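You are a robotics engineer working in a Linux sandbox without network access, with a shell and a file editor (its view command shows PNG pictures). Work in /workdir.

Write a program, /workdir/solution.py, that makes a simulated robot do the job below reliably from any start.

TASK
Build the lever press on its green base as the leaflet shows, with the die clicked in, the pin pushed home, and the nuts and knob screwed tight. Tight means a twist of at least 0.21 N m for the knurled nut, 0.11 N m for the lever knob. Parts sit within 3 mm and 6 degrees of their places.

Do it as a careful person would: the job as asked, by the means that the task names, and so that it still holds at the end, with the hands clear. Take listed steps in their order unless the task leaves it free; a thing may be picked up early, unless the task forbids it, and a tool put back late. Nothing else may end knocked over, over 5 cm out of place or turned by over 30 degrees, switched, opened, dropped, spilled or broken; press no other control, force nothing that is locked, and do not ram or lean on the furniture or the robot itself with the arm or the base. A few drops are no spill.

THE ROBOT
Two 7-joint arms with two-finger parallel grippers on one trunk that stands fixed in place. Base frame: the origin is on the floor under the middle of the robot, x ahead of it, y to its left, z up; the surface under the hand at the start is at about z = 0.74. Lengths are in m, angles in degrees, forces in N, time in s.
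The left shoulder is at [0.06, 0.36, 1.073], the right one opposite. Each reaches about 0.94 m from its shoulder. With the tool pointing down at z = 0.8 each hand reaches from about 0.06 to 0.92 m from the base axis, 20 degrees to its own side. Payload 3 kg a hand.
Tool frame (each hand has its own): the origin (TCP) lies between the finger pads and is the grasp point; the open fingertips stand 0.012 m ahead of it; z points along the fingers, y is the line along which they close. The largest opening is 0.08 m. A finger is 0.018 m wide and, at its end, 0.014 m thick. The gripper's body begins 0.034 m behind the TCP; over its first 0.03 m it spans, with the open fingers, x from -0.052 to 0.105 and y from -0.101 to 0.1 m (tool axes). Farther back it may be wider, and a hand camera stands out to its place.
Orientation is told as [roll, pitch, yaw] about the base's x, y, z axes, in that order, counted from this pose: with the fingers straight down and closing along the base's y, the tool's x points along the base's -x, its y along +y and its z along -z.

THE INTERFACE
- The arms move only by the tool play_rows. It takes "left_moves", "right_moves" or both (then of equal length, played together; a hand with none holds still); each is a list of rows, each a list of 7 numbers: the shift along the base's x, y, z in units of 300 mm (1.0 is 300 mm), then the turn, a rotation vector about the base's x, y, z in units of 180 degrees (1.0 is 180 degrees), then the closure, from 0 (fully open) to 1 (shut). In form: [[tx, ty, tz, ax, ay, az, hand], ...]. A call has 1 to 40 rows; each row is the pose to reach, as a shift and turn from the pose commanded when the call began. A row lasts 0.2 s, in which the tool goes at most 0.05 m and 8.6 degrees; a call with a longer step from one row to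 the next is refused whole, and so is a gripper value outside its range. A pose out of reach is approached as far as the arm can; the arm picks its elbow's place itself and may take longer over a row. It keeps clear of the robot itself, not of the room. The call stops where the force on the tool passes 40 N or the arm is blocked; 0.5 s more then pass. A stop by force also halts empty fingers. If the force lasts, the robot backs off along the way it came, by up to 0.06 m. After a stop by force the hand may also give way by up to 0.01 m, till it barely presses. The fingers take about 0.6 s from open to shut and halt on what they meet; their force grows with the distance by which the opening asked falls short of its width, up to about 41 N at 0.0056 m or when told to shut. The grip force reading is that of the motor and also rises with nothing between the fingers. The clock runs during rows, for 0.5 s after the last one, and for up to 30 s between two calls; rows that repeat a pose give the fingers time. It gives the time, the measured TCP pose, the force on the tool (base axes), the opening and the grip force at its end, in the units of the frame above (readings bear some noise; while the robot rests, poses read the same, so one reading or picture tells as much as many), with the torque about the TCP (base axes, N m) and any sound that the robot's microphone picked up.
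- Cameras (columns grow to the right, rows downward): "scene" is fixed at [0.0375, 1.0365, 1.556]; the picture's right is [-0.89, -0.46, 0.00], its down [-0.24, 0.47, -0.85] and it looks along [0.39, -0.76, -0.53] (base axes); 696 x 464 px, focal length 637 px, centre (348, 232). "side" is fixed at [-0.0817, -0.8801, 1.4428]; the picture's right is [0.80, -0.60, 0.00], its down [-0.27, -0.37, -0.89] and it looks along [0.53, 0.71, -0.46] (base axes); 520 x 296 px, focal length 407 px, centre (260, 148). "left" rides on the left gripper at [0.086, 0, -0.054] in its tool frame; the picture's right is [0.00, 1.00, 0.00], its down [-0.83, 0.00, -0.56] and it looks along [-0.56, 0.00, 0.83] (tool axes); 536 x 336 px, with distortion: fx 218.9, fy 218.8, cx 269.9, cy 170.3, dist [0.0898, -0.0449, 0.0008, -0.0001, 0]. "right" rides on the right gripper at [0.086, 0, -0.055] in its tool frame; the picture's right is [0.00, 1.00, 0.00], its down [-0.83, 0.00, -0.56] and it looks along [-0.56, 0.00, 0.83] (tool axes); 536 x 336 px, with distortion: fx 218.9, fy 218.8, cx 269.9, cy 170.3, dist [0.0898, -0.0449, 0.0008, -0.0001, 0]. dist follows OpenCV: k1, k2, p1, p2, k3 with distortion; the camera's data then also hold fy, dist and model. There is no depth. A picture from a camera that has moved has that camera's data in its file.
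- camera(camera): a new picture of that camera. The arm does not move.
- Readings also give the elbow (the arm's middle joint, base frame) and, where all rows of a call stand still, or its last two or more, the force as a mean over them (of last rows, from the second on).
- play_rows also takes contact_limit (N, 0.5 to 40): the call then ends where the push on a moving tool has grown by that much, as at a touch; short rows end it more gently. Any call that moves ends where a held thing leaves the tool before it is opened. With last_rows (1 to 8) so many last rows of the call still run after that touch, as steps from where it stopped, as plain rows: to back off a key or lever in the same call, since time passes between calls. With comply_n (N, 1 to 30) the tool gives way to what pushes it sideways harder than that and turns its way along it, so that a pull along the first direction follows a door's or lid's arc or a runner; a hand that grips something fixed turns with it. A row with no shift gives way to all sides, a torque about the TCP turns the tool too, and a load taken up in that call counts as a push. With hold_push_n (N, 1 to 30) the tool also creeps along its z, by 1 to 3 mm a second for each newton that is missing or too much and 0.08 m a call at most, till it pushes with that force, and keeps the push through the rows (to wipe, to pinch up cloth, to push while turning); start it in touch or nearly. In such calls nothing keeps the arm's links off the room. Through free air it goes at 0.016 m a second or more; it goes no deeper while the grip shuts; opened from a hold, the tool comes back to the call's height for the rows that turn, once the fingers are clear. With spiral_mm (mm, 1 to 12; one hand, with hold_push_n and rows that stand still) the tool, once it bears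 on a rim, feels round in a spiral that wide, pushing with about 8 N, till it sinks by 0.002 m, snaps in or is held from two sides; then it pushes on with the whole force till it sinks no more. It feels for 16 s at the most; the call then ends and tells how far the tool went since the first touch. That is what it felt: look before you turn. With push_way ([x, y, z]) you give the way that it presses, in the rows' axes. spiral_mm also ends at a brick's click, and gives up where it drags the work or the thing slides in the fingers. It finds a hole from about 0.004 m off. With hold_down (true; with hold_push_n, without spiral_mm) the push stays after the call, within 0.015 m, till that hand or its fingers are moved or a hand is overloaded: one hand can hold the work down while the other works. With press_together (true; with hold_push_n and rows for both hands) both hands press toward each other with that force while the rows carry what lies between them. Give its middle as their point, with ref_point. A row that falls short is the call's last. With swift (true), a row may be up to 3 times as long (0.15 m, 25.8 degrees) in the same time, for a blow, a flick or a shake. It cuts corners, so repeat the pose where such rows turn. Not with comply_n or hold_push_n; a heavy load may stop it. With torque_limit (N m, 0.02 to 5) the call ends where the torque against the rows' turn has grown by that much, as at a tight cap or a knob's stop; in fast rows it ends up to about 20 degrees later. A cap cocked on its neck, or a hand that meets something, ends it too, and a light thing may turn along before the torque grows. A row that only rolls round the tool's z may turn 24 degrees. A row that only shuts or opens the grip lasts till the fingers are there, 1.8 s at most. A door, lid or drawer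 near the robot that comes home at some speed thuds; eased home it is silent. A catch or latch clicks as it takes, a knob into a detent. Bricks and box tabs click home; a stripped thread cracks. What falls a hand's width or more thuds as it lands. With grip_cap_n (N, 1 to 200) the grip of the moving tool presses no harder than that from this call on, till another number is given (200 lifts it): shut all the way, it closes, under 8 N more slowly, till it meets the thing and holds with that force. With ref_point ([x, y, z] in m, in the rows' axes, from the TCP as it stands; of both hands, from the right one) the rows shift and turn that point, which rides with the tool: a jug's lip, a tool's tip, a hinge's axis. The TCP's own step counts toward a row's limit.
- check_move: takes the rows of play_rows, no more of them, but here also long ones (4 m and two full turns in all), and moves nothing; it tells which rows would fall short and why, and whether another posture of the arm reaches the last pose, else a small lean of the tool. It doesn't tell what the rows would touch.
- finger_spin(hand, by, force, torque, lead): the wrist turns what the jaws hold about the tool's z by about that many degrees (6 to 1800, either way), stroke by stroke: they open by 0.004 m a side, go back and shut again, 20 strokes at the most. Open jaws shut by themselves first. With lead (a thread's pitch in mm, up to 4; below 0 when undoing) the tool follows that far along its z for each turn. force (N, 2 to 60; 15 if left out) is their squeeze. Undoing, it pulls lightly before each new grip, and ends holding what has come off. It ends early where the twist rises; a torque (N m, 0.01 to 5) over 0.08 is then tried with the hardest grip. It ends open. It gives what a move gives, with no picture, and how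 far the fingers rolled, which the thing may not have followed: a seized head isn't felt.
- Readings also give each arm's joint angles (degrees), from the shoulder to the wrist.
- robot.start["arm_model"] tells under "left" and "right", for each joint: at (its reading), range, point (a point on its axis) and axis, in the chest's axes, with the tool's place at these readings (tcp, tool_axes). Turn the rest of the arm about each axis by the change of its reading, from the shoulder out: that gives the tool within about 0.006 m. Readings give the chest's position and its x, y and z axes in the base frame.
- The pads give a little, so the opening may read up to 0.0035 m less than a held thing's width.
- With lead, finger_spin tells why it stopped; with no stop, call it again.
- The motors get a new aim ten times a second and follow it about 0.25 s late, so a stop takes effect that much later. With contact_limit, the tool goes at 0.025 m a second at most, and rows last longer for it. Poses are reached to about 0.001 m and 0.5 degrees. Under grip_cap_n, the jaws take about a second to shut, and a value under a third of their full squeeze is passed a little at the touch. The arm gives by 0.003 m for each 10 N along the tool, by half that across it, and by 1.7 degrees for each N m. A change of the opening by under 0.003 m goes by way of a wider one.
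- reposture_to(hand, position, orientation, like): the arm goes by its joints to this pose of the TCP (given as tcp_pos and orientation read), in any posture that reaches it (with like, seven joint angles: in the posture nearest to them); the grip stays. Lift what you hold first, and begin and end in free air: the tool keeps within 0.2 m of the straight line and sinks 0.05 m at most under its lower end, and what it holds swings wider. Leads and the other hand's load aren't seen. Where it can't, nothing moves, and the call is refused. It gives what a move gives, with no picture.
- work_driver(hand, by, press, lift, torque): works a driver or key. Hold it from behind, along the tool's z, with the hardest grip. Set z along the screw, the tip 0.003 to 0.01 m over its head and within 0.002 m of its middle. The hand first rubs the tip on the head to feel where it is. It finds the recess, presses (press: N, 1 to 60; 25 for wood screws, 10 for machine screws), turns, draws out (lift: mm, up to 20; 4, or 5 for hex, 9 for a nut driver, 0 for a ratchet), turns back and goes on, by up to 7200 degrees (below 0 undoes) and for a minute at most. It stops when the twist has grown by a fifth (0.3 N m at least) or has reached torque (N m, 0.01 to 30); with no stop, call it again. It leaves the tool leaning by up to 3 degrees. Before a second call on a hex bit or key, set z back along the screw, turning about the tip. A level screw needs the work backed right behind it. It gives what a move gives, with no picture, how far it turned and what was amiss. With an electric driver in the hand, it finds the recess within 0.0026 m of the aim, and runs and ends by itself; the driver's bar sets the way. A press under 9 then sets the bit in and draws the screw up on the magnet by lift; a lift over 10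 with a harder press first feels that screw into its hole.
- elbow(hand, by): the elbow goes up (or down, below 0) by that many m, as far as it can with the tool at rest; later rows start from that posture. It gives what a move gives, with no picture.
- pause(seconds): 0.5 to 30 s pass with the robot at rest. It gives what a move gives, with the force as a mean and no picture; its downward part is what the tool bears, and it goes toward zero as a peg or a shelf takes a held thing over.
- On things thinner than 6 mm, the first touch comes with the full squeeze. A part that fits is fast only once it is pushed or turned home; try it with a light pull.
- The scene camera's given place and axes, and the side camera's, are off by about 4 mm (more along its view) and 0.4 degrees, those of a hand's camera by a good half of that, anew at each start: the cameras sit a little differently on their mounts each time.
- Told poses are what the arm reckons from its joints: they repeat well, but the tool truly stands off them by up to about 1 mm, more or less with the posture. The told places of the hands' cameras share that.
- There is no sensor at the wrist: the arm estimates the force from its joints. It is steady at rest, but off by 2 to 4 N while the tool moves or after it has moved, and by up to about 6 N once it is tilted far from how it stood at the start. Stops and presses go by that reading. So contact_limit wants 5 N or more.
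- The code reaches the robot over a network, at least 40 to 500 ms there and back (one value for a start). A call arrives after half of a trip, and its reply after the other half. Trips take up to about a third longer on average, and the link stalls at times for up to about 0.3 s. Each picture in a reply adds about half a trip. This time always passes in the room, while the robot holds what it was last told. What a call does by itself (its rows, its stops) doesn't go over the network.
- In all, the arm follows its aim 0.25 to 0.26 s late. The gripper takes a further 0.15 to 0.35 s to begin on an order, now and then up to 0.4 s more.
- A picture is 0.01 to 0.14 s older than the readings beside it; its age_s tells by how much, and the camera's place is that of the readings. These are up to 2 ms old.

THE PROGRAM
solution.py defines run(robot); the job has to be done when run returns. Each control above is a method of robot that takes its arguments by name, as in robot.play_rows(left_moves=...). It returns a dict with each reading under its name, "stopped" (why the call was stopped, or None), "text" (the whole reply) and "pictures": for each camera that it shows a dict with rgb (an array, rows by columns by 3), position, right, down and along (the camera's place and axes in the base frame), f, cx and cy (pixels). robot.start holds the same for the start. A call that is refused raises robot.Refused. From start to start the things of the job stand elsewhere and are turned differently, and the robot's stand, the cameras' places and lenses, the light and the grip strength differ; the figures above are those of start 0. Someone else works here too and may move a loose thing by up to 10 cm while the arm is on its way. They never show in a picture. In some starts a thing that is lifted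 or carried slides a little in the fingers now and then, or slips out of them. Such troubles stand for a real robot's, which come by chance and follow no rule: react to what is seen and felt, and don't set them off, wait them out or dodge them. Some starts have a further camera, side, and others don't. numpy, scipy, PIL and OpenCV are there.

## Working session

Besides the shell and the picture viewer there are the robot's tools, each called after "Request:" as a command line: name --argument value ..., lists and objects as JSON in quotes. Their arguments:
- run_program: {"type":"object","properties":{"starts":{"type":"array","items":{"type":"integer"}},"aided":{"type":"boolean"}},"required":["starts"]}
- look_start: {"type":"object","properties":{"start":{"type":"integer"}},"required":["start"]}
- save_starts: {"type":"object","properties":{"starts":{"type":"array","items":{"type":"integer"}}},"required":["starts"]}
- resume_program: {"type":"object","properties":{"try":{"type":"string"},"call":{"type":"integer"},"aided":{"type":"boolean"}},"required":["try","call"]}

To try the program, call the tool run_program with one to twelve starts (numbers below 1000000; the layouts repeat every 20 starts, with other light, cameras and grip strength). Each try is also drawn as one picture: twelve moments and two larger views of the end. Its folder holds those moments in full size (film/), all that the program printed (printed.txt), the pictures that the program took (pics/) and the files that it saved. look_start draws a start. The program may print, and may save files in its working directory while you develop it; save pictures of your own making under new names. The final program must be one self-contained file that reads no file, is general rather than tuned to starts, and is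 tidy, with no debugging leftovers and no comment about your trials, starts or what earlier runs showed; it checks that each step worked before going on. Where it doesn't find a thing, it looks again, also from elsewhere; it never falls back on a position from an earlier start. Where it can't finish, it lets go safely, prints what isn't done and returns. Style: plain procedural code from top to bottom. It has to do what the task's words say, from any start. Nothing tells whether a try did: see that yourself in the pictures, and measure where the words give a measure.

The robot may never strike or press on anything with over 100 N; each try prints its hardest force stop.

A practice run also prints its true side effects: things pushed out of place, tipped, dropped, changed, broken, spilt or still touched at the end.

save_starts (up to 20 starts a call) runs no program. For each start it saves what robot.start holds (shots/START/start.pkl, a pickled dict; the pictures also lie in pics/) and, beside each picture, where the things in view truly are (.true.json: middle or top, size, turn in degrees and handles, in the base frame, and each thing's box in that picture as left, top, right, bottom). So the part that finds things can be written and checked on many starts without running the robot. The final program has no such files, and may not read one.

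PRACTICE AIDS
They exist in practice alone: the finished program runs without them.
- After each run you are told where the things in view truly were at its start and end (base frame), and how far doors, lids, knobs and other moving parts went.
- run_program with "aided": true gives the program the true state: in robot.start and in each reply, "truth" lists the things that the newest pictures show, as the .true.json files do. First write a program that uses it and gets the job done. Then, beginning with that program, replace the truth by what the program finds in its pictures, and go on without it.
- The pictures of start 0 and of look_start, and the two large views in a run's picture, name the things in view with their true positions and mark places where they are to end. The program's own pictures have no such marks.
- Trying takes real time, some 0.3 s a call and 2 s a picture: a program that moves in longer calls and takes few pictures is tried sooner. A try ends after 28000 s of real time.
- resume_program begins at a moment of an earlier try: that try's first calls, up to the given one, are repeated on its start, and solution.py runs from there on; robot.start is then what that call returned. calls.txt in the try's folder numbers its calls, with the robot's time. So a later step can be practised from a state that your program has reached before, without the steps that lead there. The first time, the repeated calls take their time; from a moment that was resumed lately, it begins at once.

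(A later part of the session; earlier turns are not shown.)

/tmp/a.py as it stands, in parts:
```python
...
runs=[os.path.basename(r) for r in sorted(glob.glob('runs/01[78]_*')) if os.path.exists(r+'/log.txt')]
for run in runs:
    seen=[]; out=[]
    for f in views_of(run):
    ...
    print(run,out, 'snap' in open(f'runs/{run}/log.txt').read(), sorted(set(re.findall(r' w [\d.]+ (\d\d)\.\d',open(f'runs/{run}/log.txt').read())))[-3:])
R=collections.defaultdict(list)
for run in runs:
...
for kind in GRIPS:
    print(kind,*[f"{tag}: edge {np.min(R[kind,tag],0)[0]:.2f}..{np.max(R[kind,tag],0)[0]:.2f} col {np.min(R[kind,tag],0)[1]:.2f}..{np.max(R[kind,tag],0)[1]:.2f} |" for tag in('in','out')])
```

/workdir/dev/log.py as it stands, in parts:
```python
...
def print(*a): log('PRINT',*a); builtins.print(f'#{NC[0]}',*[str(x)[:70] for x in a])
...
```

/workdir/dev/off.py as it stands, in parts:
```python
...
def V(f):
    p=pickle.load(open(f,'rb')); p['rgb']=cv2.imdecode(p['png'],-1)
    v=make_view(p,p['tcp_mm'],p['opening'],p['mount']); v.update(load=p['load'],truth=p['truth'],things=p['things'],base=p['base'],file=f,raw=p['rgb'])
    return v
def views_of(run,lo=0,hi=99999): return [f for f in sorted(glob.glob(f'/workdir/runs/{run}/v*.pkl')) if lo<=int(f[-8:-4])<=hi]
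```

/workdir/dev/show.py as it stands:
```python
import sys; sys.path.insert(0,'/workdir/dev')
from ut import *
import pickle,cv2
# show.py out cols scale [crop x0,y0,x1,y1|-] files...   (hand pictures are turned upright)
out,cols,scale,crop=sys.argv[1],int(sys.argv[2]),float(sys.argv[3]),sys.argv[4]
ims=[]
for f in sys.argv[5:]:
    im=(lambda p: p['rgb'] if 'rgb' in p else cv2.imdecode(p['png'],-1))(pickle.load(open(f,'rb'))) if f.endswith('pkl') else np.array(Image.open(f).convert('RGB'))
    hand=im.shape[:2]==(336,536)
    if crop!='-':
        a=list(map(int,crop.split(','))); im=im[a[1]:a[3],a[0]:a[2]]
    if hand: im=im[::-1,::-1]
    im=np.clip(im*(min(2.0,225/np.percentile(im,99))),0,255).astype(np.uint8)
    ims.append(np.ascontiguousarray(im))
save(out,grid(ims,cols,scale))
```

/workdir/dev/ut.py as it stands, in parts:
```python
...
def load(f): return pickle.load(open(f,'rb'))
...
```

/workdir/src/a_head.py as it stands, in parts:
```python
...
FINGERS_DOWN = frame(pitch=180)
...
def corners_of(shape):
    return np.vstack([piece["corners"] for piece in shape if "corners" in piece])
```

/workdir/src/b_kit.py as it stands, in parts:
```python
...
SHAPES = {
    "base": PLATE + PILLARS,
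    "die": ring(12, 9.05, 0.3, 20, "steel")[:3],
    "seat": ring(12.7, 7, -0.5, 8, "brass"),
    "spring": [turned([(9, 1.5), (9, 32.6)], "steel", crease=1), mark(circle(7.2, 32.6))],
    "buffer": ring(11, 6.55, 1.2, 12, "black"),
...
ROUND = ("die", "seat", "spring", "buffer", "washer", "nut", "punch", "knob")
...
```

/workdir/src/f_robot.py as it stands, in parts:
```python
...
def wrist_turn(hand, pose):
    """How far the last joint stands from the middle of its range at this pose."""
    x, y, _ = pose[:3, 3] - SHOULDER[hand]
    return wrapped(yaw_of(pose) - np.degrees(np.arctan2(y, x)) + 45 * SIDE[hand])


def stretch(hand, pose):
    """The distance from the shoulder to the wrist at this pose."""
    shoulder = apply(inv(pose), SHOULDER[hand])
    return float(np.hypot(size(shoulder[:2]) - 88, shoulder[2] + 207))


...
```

```bash
cd /workdir && sed -i "s/for tag in('in','out')\])/for tag in('in','out') if R[kind,tag]])/; s/^for run in runs:\n    seen/XX/" /tmp/a.py && python - <<'EOF'
s=open('/tmp/a.py').read()
a=s.index("for run in runs:\n    seen"); b=s.index("R=collections")
open('/tmp/a.py','w').write(s[:a]+s[b:])
EOF
python /tmp/a.py; for s in 36 31; do echo $s; grep -E "torque_limit|CHECK (nut|knob)" runs/018_start$s/log.txt | sed -E "s/ +/ /g; s/play . //; s/\{'torque_limit': //; s/\} t [0-9.]+//; s/\(.* hand\).*//" | cut -c1-130; done
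```

```text
die in: edge 0.72..0.83 col 0.94..1.00 |
seat in: edge 0.76..0.84 col 0.66..0.77 | out: edge -0.09..0.04 col 0.00..0.18 |
spring in: edge 0.39..0.57 col 0.68..0.96 | out: edge -0.18..-0.06 col 0.27..0.42 |
buffer in: edge 0.60..0.75 col 0.41..0.74 | out: edge -0.07..0.22 col 0.04..0.26 |
washer in: edge 0.42..0.59 col 0.86..0.98 | out: edge 0.13..0.19 col 0.33..1.00 |
nut in: edge 0.71..0.86 col 0.80..0.93 | out: edge -0.01..0.25 col 0.02..0.21 |
punch in: edge 0.53..0.65 col 0.54..1.00 | out: edge -0.06..0.08 col 0.41..1.00 |
knob in: edge 0.64..0.73 col 0.68..0.83 | out: edge 0.00..0.00 col 0.00..0.00 |
bar in: edge 0.86..0.91 col 0.54..0.94 | out: edge -0.01..0.30 col 0.02..0.09 |
bridge in: edge 0.71..0.79 col 0.46..0.82 | out: edge 0.00..0.02 col 0.00..0.07 |
lever in: edge 0.59..0.65 col 0.89..0.97 | out: edge -0.02..0.06 col 0.27..0.54 |
pin in: edge 0.52..0.66 col 0.76..0.84 | out: edge -0.02..0.20 col 0.28..0.51 |
36
#383 12 0.36 [ 0.4 47.8 125.3] [0.1, 0.1, -162.7] F [0.2, 0.6, 1.5] Mz 0.16 w 26.2 19.8
#388 12 0.36 [ -0.1 47.7 124.2] [0.0, 0.1, -162.6] F [0.8, 0.1, -2.0] Mz 0.14 w 27.5 19.9
#393 12 0.36 [ 0.3 47.8 123.7] [-0.1, 0.0, -132.5] F [-1.6, 0.1, 0.8] Mz 0.12 w 26.2 20.6 stopped in row 11 
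#398 38 0.36 [ -0. 48. 123.5] [-0.2, 0.1, -72.8] F [0.6, 2.1, 0.5] Mz 0.13 w 27.0 20.4
#403 12 0.36 [ 0.5 47.8 123. ] [0.0, 0.1, -162.8] F [0.4, 0.3, -1.8] Mz 0.1 w 27.0 19.7
#408 12 0.36 [ 0.2 47.8 122.5] [0.0, 0.1, -163.1] F [-1.2, -0.4, 0.9] Mz 0.11 w 27.2 20.2
#413 12 0.36 [ 0.4 47.7 121.8] [0.1, 0.0, -163.3] F [3.2, 1.1, 1.2] Mz 0.08 w 26.5 20.0
#418 12 0.36 [ 0.3 47.8 120.5] [0.1, -0.1, -162.9] F [0.9, 1.5, -1.9] Mz 0.17 w 27.5 20.3
#423 12 0.36 [ 1. 48. 120.2] [0.0, 0.0, -163.0] F [1.5, 1.6, -0.3] Mz 0.19 w 26.5 19.7
#428 12 0.36 [ -0.1 48. 119.6] [0.0, 0.1, -53.4] F [-3.6, -0.5, 0.3] Mz 0.06 w 26.5 19.6 stopped in row 7 
#433 38 0.36 [ 0.3 47.8 120.4] [0.0, -0.1, 16.8] F [1.6, 2.5, 0.5] Mz 0.3 w 26.5 19.8 stopped in row 10 
#439 CHECK nut True 0.79 [ 0.2 -0.3 0.4 0. 0. 0. ] 0.87 [[123.0, -121.0, 9.0, -135.0, 0], [0.0, 48.0, 111.0, 90.0, 0]]
#464 12 0.36 [ 0.7 -48.1 125.4] [0.0, 0.3, -171.8] F [4.1, -2.1, 0.9] Mz 0.19 w 27.5 20.2
#469 12 0.36 [ 0.3 -48.1 125. ] [-0.2, 0.1, -171.5] F [3.2, -2.5, 0.5] Mz 0.12 w 26.2 19.9
#474 12 0.36 [ 0.2 -48.2 124.1] [0.0, 0.1, -172.0] F [3.4, -2.4, 0.6] Mz 0.23 w 27.5 19.7
#479 12 0.36 [ -0.4 -48.2 123.5] [0.0, -0.2, -172.1] F [-3.0, -0.5, 0.8] Mz 0.19 w 26.2 20.0
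#484 12 0.36 [ 0.2 -48.4 122.6] [-0.1, -0.2, -171.7] F [-1.0, 0.7, 1.1] Mz 0.17 w 27.5 19.8
#489 12 0.36 [ 0.2 -48.3 121.9] [0.0, 0.0, -171.9] F [-0.1, 0.4, 0.6] Mz 0.22 w 26.2 20.2
#494 12 0.36 [ 0.4 -48.2 121.2] [0.1, 0.2, -172.1] F [2.4, -2.5, 0.5] Mz 0.24 w 27.5 20.0
#499 12 0.36 [ -0.1 -48.3 120.2] [-0.1, 0.2, -171.6] F [2.0, 1.4, 0.2] Mz 0.19 w 26.5 19.3
#504 12 0.36 [ 0.7 -48.2 119.8] [0.0, 0.0, -161.3] F [0.4, 0.9, 0.3] Mz 0.45 w 26.5 19.9 stopped in row 12 
#509 38 0.36 [ 0.3 -48.2 120.1] [0.0, 0.2, 16.3] F [0.8, 0.7, 0.6] Mz 0.2 w 26.5 20.1 stopped in row 7 
#515 CHECK nut True 0.8 [ 0.1 -0.3 0.3 0. 0. 0. ] 0.84 [[0.0, -48.0, 111.0, 127.0, 0], [0.0, 48.0, 111.0, 90.0, 0]]
#589 12 0.3 [-82.6 0.5 156.1] [-0.1, 0.2, -171.0] F [4.9, 0.9, -0.2] Mz 0.12 w 29.0 20.1
#594 12 0.3 [-83.3 0.1 155. ] [0.0, 0.1, -170.9] F [-1.2, 2.4, 1.1] Mz 0.24 w 28.8 20.1
#599 12 0.3 [-83.1 0.4 154.7] [0.2, -0.1, -170.8] F [1.3, 0.9, 0.8] Mz 0.11 w 28.8 20.3
#604 12 0.3 [-81.9 0.3 153.9] [0.0, -0.1, -171.3] F [3.7, 0.0, 0.2] Mz 0.17 w 29.0 19.6
#609 12 0.3 [-83.1 1.1 153. ] [0.3, 0.0, -171.0] F [2.8, 0.2, 0.7] Mz 0.12 w 29.0 20.2
#614 12 0.3 [-82.7 0.1 152.5] [0.1, 0.1, -171.2] F [2.3, 0.3, 0.6] Mz 0.24 w 28.8 20.4
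#619 12 0.3 [-83.1 0.5 152.2] [-0.1, 0.0, -171.1] F [0.7, -0.3, 0.2] Mz 0.17 w 28.8 20.0
#624 12 0.3 [-82.4 0.3 151.4] [0.1, 0.0, -171.2] F [4.5, 0.1, 0.8] Mz 0.17 w 29.0 20.4
#629 12 0.3 [-83. 0.4 150.7] [0.1, -0.2, -170.9] F [1.7, 1.2, 0.1] Mz 0.36 w 29.0 19.9
#634 12 0.3 [-84.5 1.6 150.3] [-0.2, -0.1, 3.3] F [-0.4, -1.7, 1.1] Mz -0.02 w 29.0 20.0 stopped in row 4 
#639 38 0.3 [-82.9 1.4 150.8] [0.2, 0.1, 17.4] F [-0.7, -2.1, 0.8] Mz 0.06 w 29.0 19.6 stopped in row 7 
#645 CHECK knob True 0.64 [ 0.1 0.5 -0.1 0. 0. 0. ] 0.68 []
31
#383 12 0.36 [ 0.9 48.4 124.9] [-0.1, -0.1, -160.3] F [4.4, 4.2, 0.2] Mz 0.05 w 27.4 23.5
#388 12 0.36 [ 0.9 48.4 123.6] [-0.2, 0.1, -160.7] F [3.6, 2.5, 0.0] Mz -0.02 w 26.3 24.5
#393 12 0.36 [ 0.5 48.4 123.1] [0.0, 0.1, -160.8] F [2.4, 3.4, 0.8] Mz -0.03 w 27.4 24.0
#398 12 0.36 [ 0.4 48.5 122.5] [0.0, 0.1, -160.6] F [6.0, 1.9, 0.7] Mz 0.14 w 26.3 23.5
#403 12 0.36 [ 0.6 48.2 121.5] [0.1, 0.0, -160.6] F [3.5, 1.8, 1.3] Mz 0.0 w 27.4 24.5
#408 12 0.36 [ 0. 48.3 120.8] [0.1, -0.2, -160.7] F [4.3, 2.6, -0.8] Mz 0.08 w 26.3 23.5
#413 12 0.36 [ 0.5 48.4 120.6] [0.1, -0.2, -160.5] F [1.8, 2.1, 0.0] Mz 0.06 w 27.4 23.9
#418 12 0.36 [ -0.3 48.1 120. ] [0.2, 0.0, -160.4] F [-0.5, 0.5, 0.7] Mz -0.02 w 26.3 24.3
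#423 12 0.36 [ -0.6 47.9 118.8] [0.0, -0.1, -160.1] F [-0.7, 0.9, -0.7] Mz 0.12 w 27.4 23.7
#428 12 0.36 [ -1. 47.7 119.5] [0.0, 0.0, 24.5] F [-1.6, 1.8, -1.2] Mz 0.21 w 27.1 24.0 stopped in row 4 
#433 38 0.36 [ 0.1 48.5 119.6] [0.0, 0.0, 28.4] F [0.5, 0.0, -0.7] Mz 0.04 w 26.6 24.3 stopped in row 6 
#439 CHECK nut True 0.71 [ 0. 0.2 -0.1 0. 0. 0. ] 0.89 [[95.0, 63.0, 9.0, -101.0, 0], [-0.0, 48.0, 111.0, 68.0, 0]]
#465 12 0.36 [ -0.9 -48.1 126.3] [0.1, -0.1, -167.3] F [2.4, -5.3, -0.3] Mz -0.06 w 27.3 23.9
#470 12 0.36 [ -0.5 -47.9 125.5] [0.0, -0.2, -168.0] F [-0.7, -2.2, 0.8] Mz -0.03 w 26.3 23.9
#475 12 0.36 [ -0.4 -47.9 124.3] [0.0, 0.0, -168.0] F [0.6, -1.9, -1.3] Mz 0.15 w 27.3 23.9
#480 12 0.36 [ 0.6 -47.6 123.3] [0.0, 0.3, -168.1] F [2.8, -1.8, 0.0] Mz -0.1 w 26.3 24.3
#485 12 0.36 [ 0.1 -47.6 122.8] [-0.1, 0.0, -167.9] F [-0.9, 0.4, 0.0] Mz -0.04 w 27.3 23.7
#490 12 0.36 [ 0.2 -47.8 121.6] [-0.1, 0.2, -168.1] F [6.2, -0.9, -0.4] Mz 0.09 w 26.3 23.8
#495 12 0.36 [ -0.3 -47.9 121.1] [-0.1, 0.0, -168.2] F [2.6, -1.2, 0.4] Mz 0.01 w 27.4 24.1
#500 12 0.36 [ 0.4 -47.5 120.5] [0.1, 0.0, -168.2] F [6.6, -0.8, -0.7] Mz 0.02 w 26.3 23.9
#505 12 0.36 [ 0.1 -47.7 120.3] [0.1, 0.1, -154.1] F [0.2, 0.6, 0.1] Mz -0.34 w 26.3 24.6 stopped in row 12 
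#510 38 0.36 [ -0.2 -47.7 120.6] [0.0, -0.1, 24.7] F [1.9, 0.5, -0.9] Mz -0.07 w 26.3 23.9 stopped in row 6 
#516 CHECK nut True 0.75 [0. 0. 0.2 0. 0. 0. ] 0.91 [[-0.0, -48.0, 111.0, -82.0, 0], [-0.0, 48.0, 111.0, 68.0, 0]]
#685 12 0.3 [-81.6 -0.1 156.7] [0.2, 0.1, -167.3] F [7.2, 1.0, -0.4] Mz -0.05 w 28.8 23.6
#690 12 0.3 [-82.7 -0.6 155.5] [0.1, 0.2, -167.3] F [3.6, 1.2, 0.8] Mz 0.05 w 28.6 24.1
#695 12 0.3 [-82.1 -0.5 154.8] [0.1, 0.2, -167.2] F [6.5, 0.6, -0.1] Mz 0.06 w 28.9 24.1
#700 12 0.3 [-82.1 -0.1 155. ] [0.4, 0.1, -167.5] F [6.4, -0.4, -1.2] Mz 0.03 w 28.8 24.0
#705 12 0.3 [-82.6 -0.3 154.2] [0.0, 0.0, -167.1] F [5.4, -0.7, 0.7] Mz 0.01 w 28.7 23.9
#710 12 0.3 [-82. -0.6 153.6] [0.2, -0.1, -167.1] F [4.9, -0.8, -0.4] Mz 0.13 w 28.7 23.7
#715 12 0.3 [-81.5 -1. 152.9] [0.2, 0.3, -167.1] F [5.4, 1.4, 0.5] Mz 0.06 w 28.8 24.3
#720 12 0.3 [-83. -0.2 151.5] [0.1, 0.1, -166.9] F [0.9, 0.3, 0.1] Mz -0.05 w 29.0 24.5
#725 12 0.3 [-82.3 -0.3 151.1] [0.3, 0.1, -167.1] F [3.1, 1.1, -1.1] Mz -0.18 w 28.7 24.3
#730 12 0.3 [-83.8 0.9 150.7] [0.1, -0.2, 2.3] F [-0.1, -1.2, -1.0] Mz -0.09 w 28.7 24.1 stopped in row 4 
#735 38 0.3 [-83.4 -0.6 150.8] [0.2, 0.1, 24.1] F [-0.7, 0.0, -0.2] Mz -0.32 w 28.6 23.7 stopped in row 6 
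#741 CHECK knob True 0.73 [-0. 0.5 -0.1 0. 0. 0. ] 0.83 []
```

```bash
cd /workdir
sed -n '1,3p' runs/018_start31/calls.txt | cut -c1-200; grep -E "^ *(56[3-9]|64[5-9])\b" runs/018_start31/calls.txt | cut -c1-300; grep -E "^#(56[0-9]|64[5-9]|65[0-9]) " runs/018_start31/log.txt | cut -c1-260; python - <<'EOF'
exec(open('/workdir/dev/off.py').read())
for f in views_of('018_start31',645,652):
    v=V(f); print(f[-8:],v['tool'][:3,3]-v['base'][:3,3],Rotation.from_matrix((v['tool']@FINGERS_DOWN)[:3,:3]).as_euler('xyz',degrees=True),stretch('left',v['tool']),wrist_turn('left',v['tool']))
p=pickle.load(open(glob.glob('/workdir/shots/0/start.pkl')[0],'rb'))
m=p['arm_model']['left']; print(m if not isinstance(m,dict) else {k:(v if k!='joints' else None) for k,v in m.items()})
for j in m.get('joints',[]): print(j)
EOF
```

```text
1 3.3 s play_rows
2 3.5 s check_move
3 5.9 s play_rows
563 1138.0 s play_rows
564 1138.7 s camera
565 1141.0 s play_rows
566 1144.1 s play_rows
567 1145.4 s play_rows
568 1146.7 s play_rows
569 1148.2 s play_rows
645 1290.1 s play_rows
646 1296.1 s play_rows
647 1297.6 s play_rows
648 1298.1 s camera
649 1300.2 s play_rows
#562   play l 2 {'contact_limit': 8} t 1136.1 [-156.4 -123.5   13. ] [-0.1, -0.1, -103.6] F [0.9, -0.7, 0.4] Mz 0.01 w 28.7 0.2
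#565   took [-0.   0.  -0.2  0.   0.1  0. ] w 14.7 [[-152.0, -105.0, 8.0, -173.0, 90]]
#566   play l 11 {} t 1144.1 [ 20.3 -67.1 204.3] [-11.1, -0.1, -91.1] F [0.5, 0.3, 0.2] Mz -0.11 w 14.7 24.4 left hand out of reach, approached as far as the arm can: row 9 (row 9: joint 1 at its end (1 is at 
#567   play l 2 {} t 1145.4 [ 21.6 -66.5 202.5] [-11.1, 0.0, -91.0] F [0.7, -0.2, 0.5] Mz 0.07 w 14.7 23.9 left hand out of reach, approached as far as the arm can: row 1 (row 1: joint 1 at its end (1 is at 
#568   play l 2 {} t 1146.7 [ 22.6 -66.1 199.7] [-11.0, -0.1, -91.0] F [0.0, 0.0, -0.2] Mz 0.02 w 14.7 24.0 left hand out of reach, approached as far as the arm can: row 1 (row 1: joint 1 at its end (1 is at 
#568 PRINT Trying again: the left hand fell short of its goal
#645   took [-0.   0.  -0.2  0.   0.1  0. ] w 14.7 [[-170.0, 225.0, 8.0, 41.0, 90]]
#648   held pin [ 0.1 -0.  -0.1 -0.   0.1] score 0.71 w 14.7 true-believed(tool) [(array([ 1.3,  0. , -0.8]), 90)]
#650   held pin [ 0.3 -0.  -0.2 -0.   0. ] score 0.72 w 14.7 true-believed(tool) [(array([ 1. ,  0.2, -0.9]), 90)]
#651   lineup [ 0.2  0.3  0.2 -0.   0.  -0.1]
#652   play l 20 {'contact_limit': 6} t 1308.0 [ 35.6 -33.  127.3] [-12.0, -0.1, -90.2] F [-0.4, -1.3, -0.9] Mz 0.05 w 14.7 24.2
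#653   play l 7 {'contact_limit': 6} t 1310.4 [ 35.4 -27.1 127.7] [-11.9, -0.3, -90.3] F [0.3, -4.6, -2.4] Mz -0.1 w 14.7 24.2
#654   play l 8 {'hold_push_n': 12} t 1313.1 [ 35.  -27.  127.9] [-11.9, -0.5, -90.4] F [0.7, -12.9, -1.2] Mz 0.08 w 14.7 24.0
0648.pkl [ 35.04 -63.17 172.35] [-12.02   0.19 -89.71] 683.8651535666581 -21.733333348722198
0650.pkl [ 35.64 -62.87 134.45] [-11.99  -0.09 -90.27] 681.8007280697728 -22.38574948045715
{'at': [4.45, -22.83, 5.67, 145.43, 2.6, 57.3, 8.21], 'range': [[-164.0, 164.0], [-99.0, 99.0], [-164.0, 164.0], [6.0, 174.0], [-164.0, 164.0], [-33.0, 179.0], [-209.0, 119.0]], 'point': [[0.06, 0.36, 0.0], [0.06, 0.36, 0.0], [-0.0622, 0.3695, 0.2912], [0.0126, 0.3555, 0.3231], [0.3759, 0.2989, 0.1851], [0.3759, 0.2989, 0.1851], [0.463, 0.2862, 0.0782]], 'axis': [[0.0, 0.0, -1.0], [0.0776, 0.997, 0.0], [0.3868, -0.0301, -0.9217], [0.1681, 0.985, 0.0383], [-0.833, 0.1211, 0.5399], [0.1439, 0.9896, 0.0001], [-0.0004, 0.0, 1.0]], 'slides': [False, False, False, False, False, False, False], 'tcp': [0.4631, 0.2862, -0.0218], 'tool_axes': [[-1.0, 0.0011, -0.0004], [0.0011, 1.0, 0.0], [0.0004, 0.0, -1.0]]}
```

```bash
cd /workdir && for r in runs/01[789]_*; do [ -f $r/log.txt ] && echo $r $(grep -oE "joint [0-9, ]+ at its end|too far[a-z ]*|stretched[a-z ]*|near the robot[a-z' ]*" $r/log.txt | sort | uniq -c | tr '\n' ';' | sed 's/ at its end//g; s/  */ /g'); done; grep -h "check " runs/01[789]_*/log.txt | grep -v joint | cut -c1-200 | head -5; python - <<'EOF'
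exec(open('/workdir/dev/off.py').read())
for kind in ('bridge','lever','punch','pin','knob'):
    S=[p for p in SHAPES[kind] if 'corners' in p]
    vol=np.array([ConvexHull(p['corners']).volume for p in S]); com=sum(v*p['corners'].mean(0) for v,p in zip(vol,S))/vol.sum()
    C=corners_of(SHAPES[kind]); H=ConvexHull(C); out=set()
    for e in H.equations:
        q=com-e[:3]*(e[:3]@com+e[3])
        if (H.equations[:,:3]@q+H.equations[:,3]).max()<0.02 and (kind not in ROUND or e[0]>=0 and 0<=e[1]<0.1): out.add(tuple((e[:3].round(3)+0).tolist()))
    print(kind,com,sorted(out))
EOF
```

```text
runs/017_start0
runs/017_start1
runs/018_start22 2 near the robot's body;
runs/018_start24
runs/018_start25
runs/018_start27
runs/018_start28
runs/018_start29 7 joint 1; 1 joint 1, 7;
runs/018_start31 12 joint 1; 1 joint 2, 7; 1 joint 7;
runs/018_start32 2 joint 7;
runs/018_start34
runs/018_start36
runs/018_start38
runs/018_start39
runs/019_start40
runs/019_start41
runs/019_start53
runs/019_start55
#120 check  m and 4.0 degrees; no clear posture reaches the last pose from here; it does with the tool turned by [7.0, -24.0, -16.0] degrees about the base axes)
#155 check m and 13.0 degrees; no clear posture reaches the last pose from here; it does with the tool turned by [0.0, -25.0, -16.0] degrees about the base axes)
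#205 check m and 23.0 degrees; no clear posture reaches the last pose from here; it does with the tool turned by [12.0, -22.0, 16.0] degrees about the base axes)
bridge [11.33  0.   12.  ] [(-1.0, 0.0, 0.0), (-0.665, 0.0, 0.747), (0.0, -1.0, 0.0), (0.0, 0.0, -1.0), (0.0, 1.0, 0.0), (0.867, -0.499, 0.0), (0.867, 0.499, 0.0), (1.0, 0.0, 0.0)]
lever [17.22 -0.    8.3 ] [(-1.0, 0.0, 0.0), (-0.056, -0.998, 0.0), (-0.056, 0.998, 0.0), (0.0, 0.0, -1.0), (0.0, 0.0, 1.0), (1.0, 0.0, 0.0)]
punch [-0.    0.   37.69] [(0.0, 0.0, -1.0), (0.0, 0.0, 1.0), (0.996, 0.087, 0.0)]
pin [-0.    4.19  7.  ] [(-0.866, 0.0, -0.5), (-0.866, 0.0, 0.5), (0.0, -1.0, 0.0), (0.0, 0.0, -1.0), (0.0, 0.0, 1.0), (0.0, 1.0, 0.0), (0.866, 0.0, -0.5), (0.866, 0.0, 0.5)]
knob [-0.    0.   21.78] [(0.0, 0.0, -1.0), (0.0, 0.0, 1.0), (0.247, 0.066, 0.967), (0.254, 0.022, 0.967), (0.762, 0.067, 0.645), (0.988, 0.086, 0.132), (0.994, 0.087, -0.062)]
```

```bash
cd /workdir
ls shots/7/pics shots/14/pics shots/17/pics | head -30 | tr '\n' ' '; python dev/show.py v/a.png 2 0.8 - shots/7/pics/*scene.png shots/14/pics/*scene.png shots/11/pics/*scene.png shots/2/pics/*scene.png
```

```text
shots/14/pics: 000_left.json 000_left.png 000_left.true.json 000_right.json 000_right.png 000_right.true.json 000_scene.json 000_scene.png 000_scene.true.json 000_side.json 000_side.png 000_side.true.json  shots/17/pics: 000_left.json 000_left.png 000_left.true.json 000_right.json 000_right.png 000_right.true.json 000_scene.json 000_scene.png 000_scene.true.json 000_side.json 000_side.png 000_side.true.json  shots/7/pics: 000_left.json 
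```

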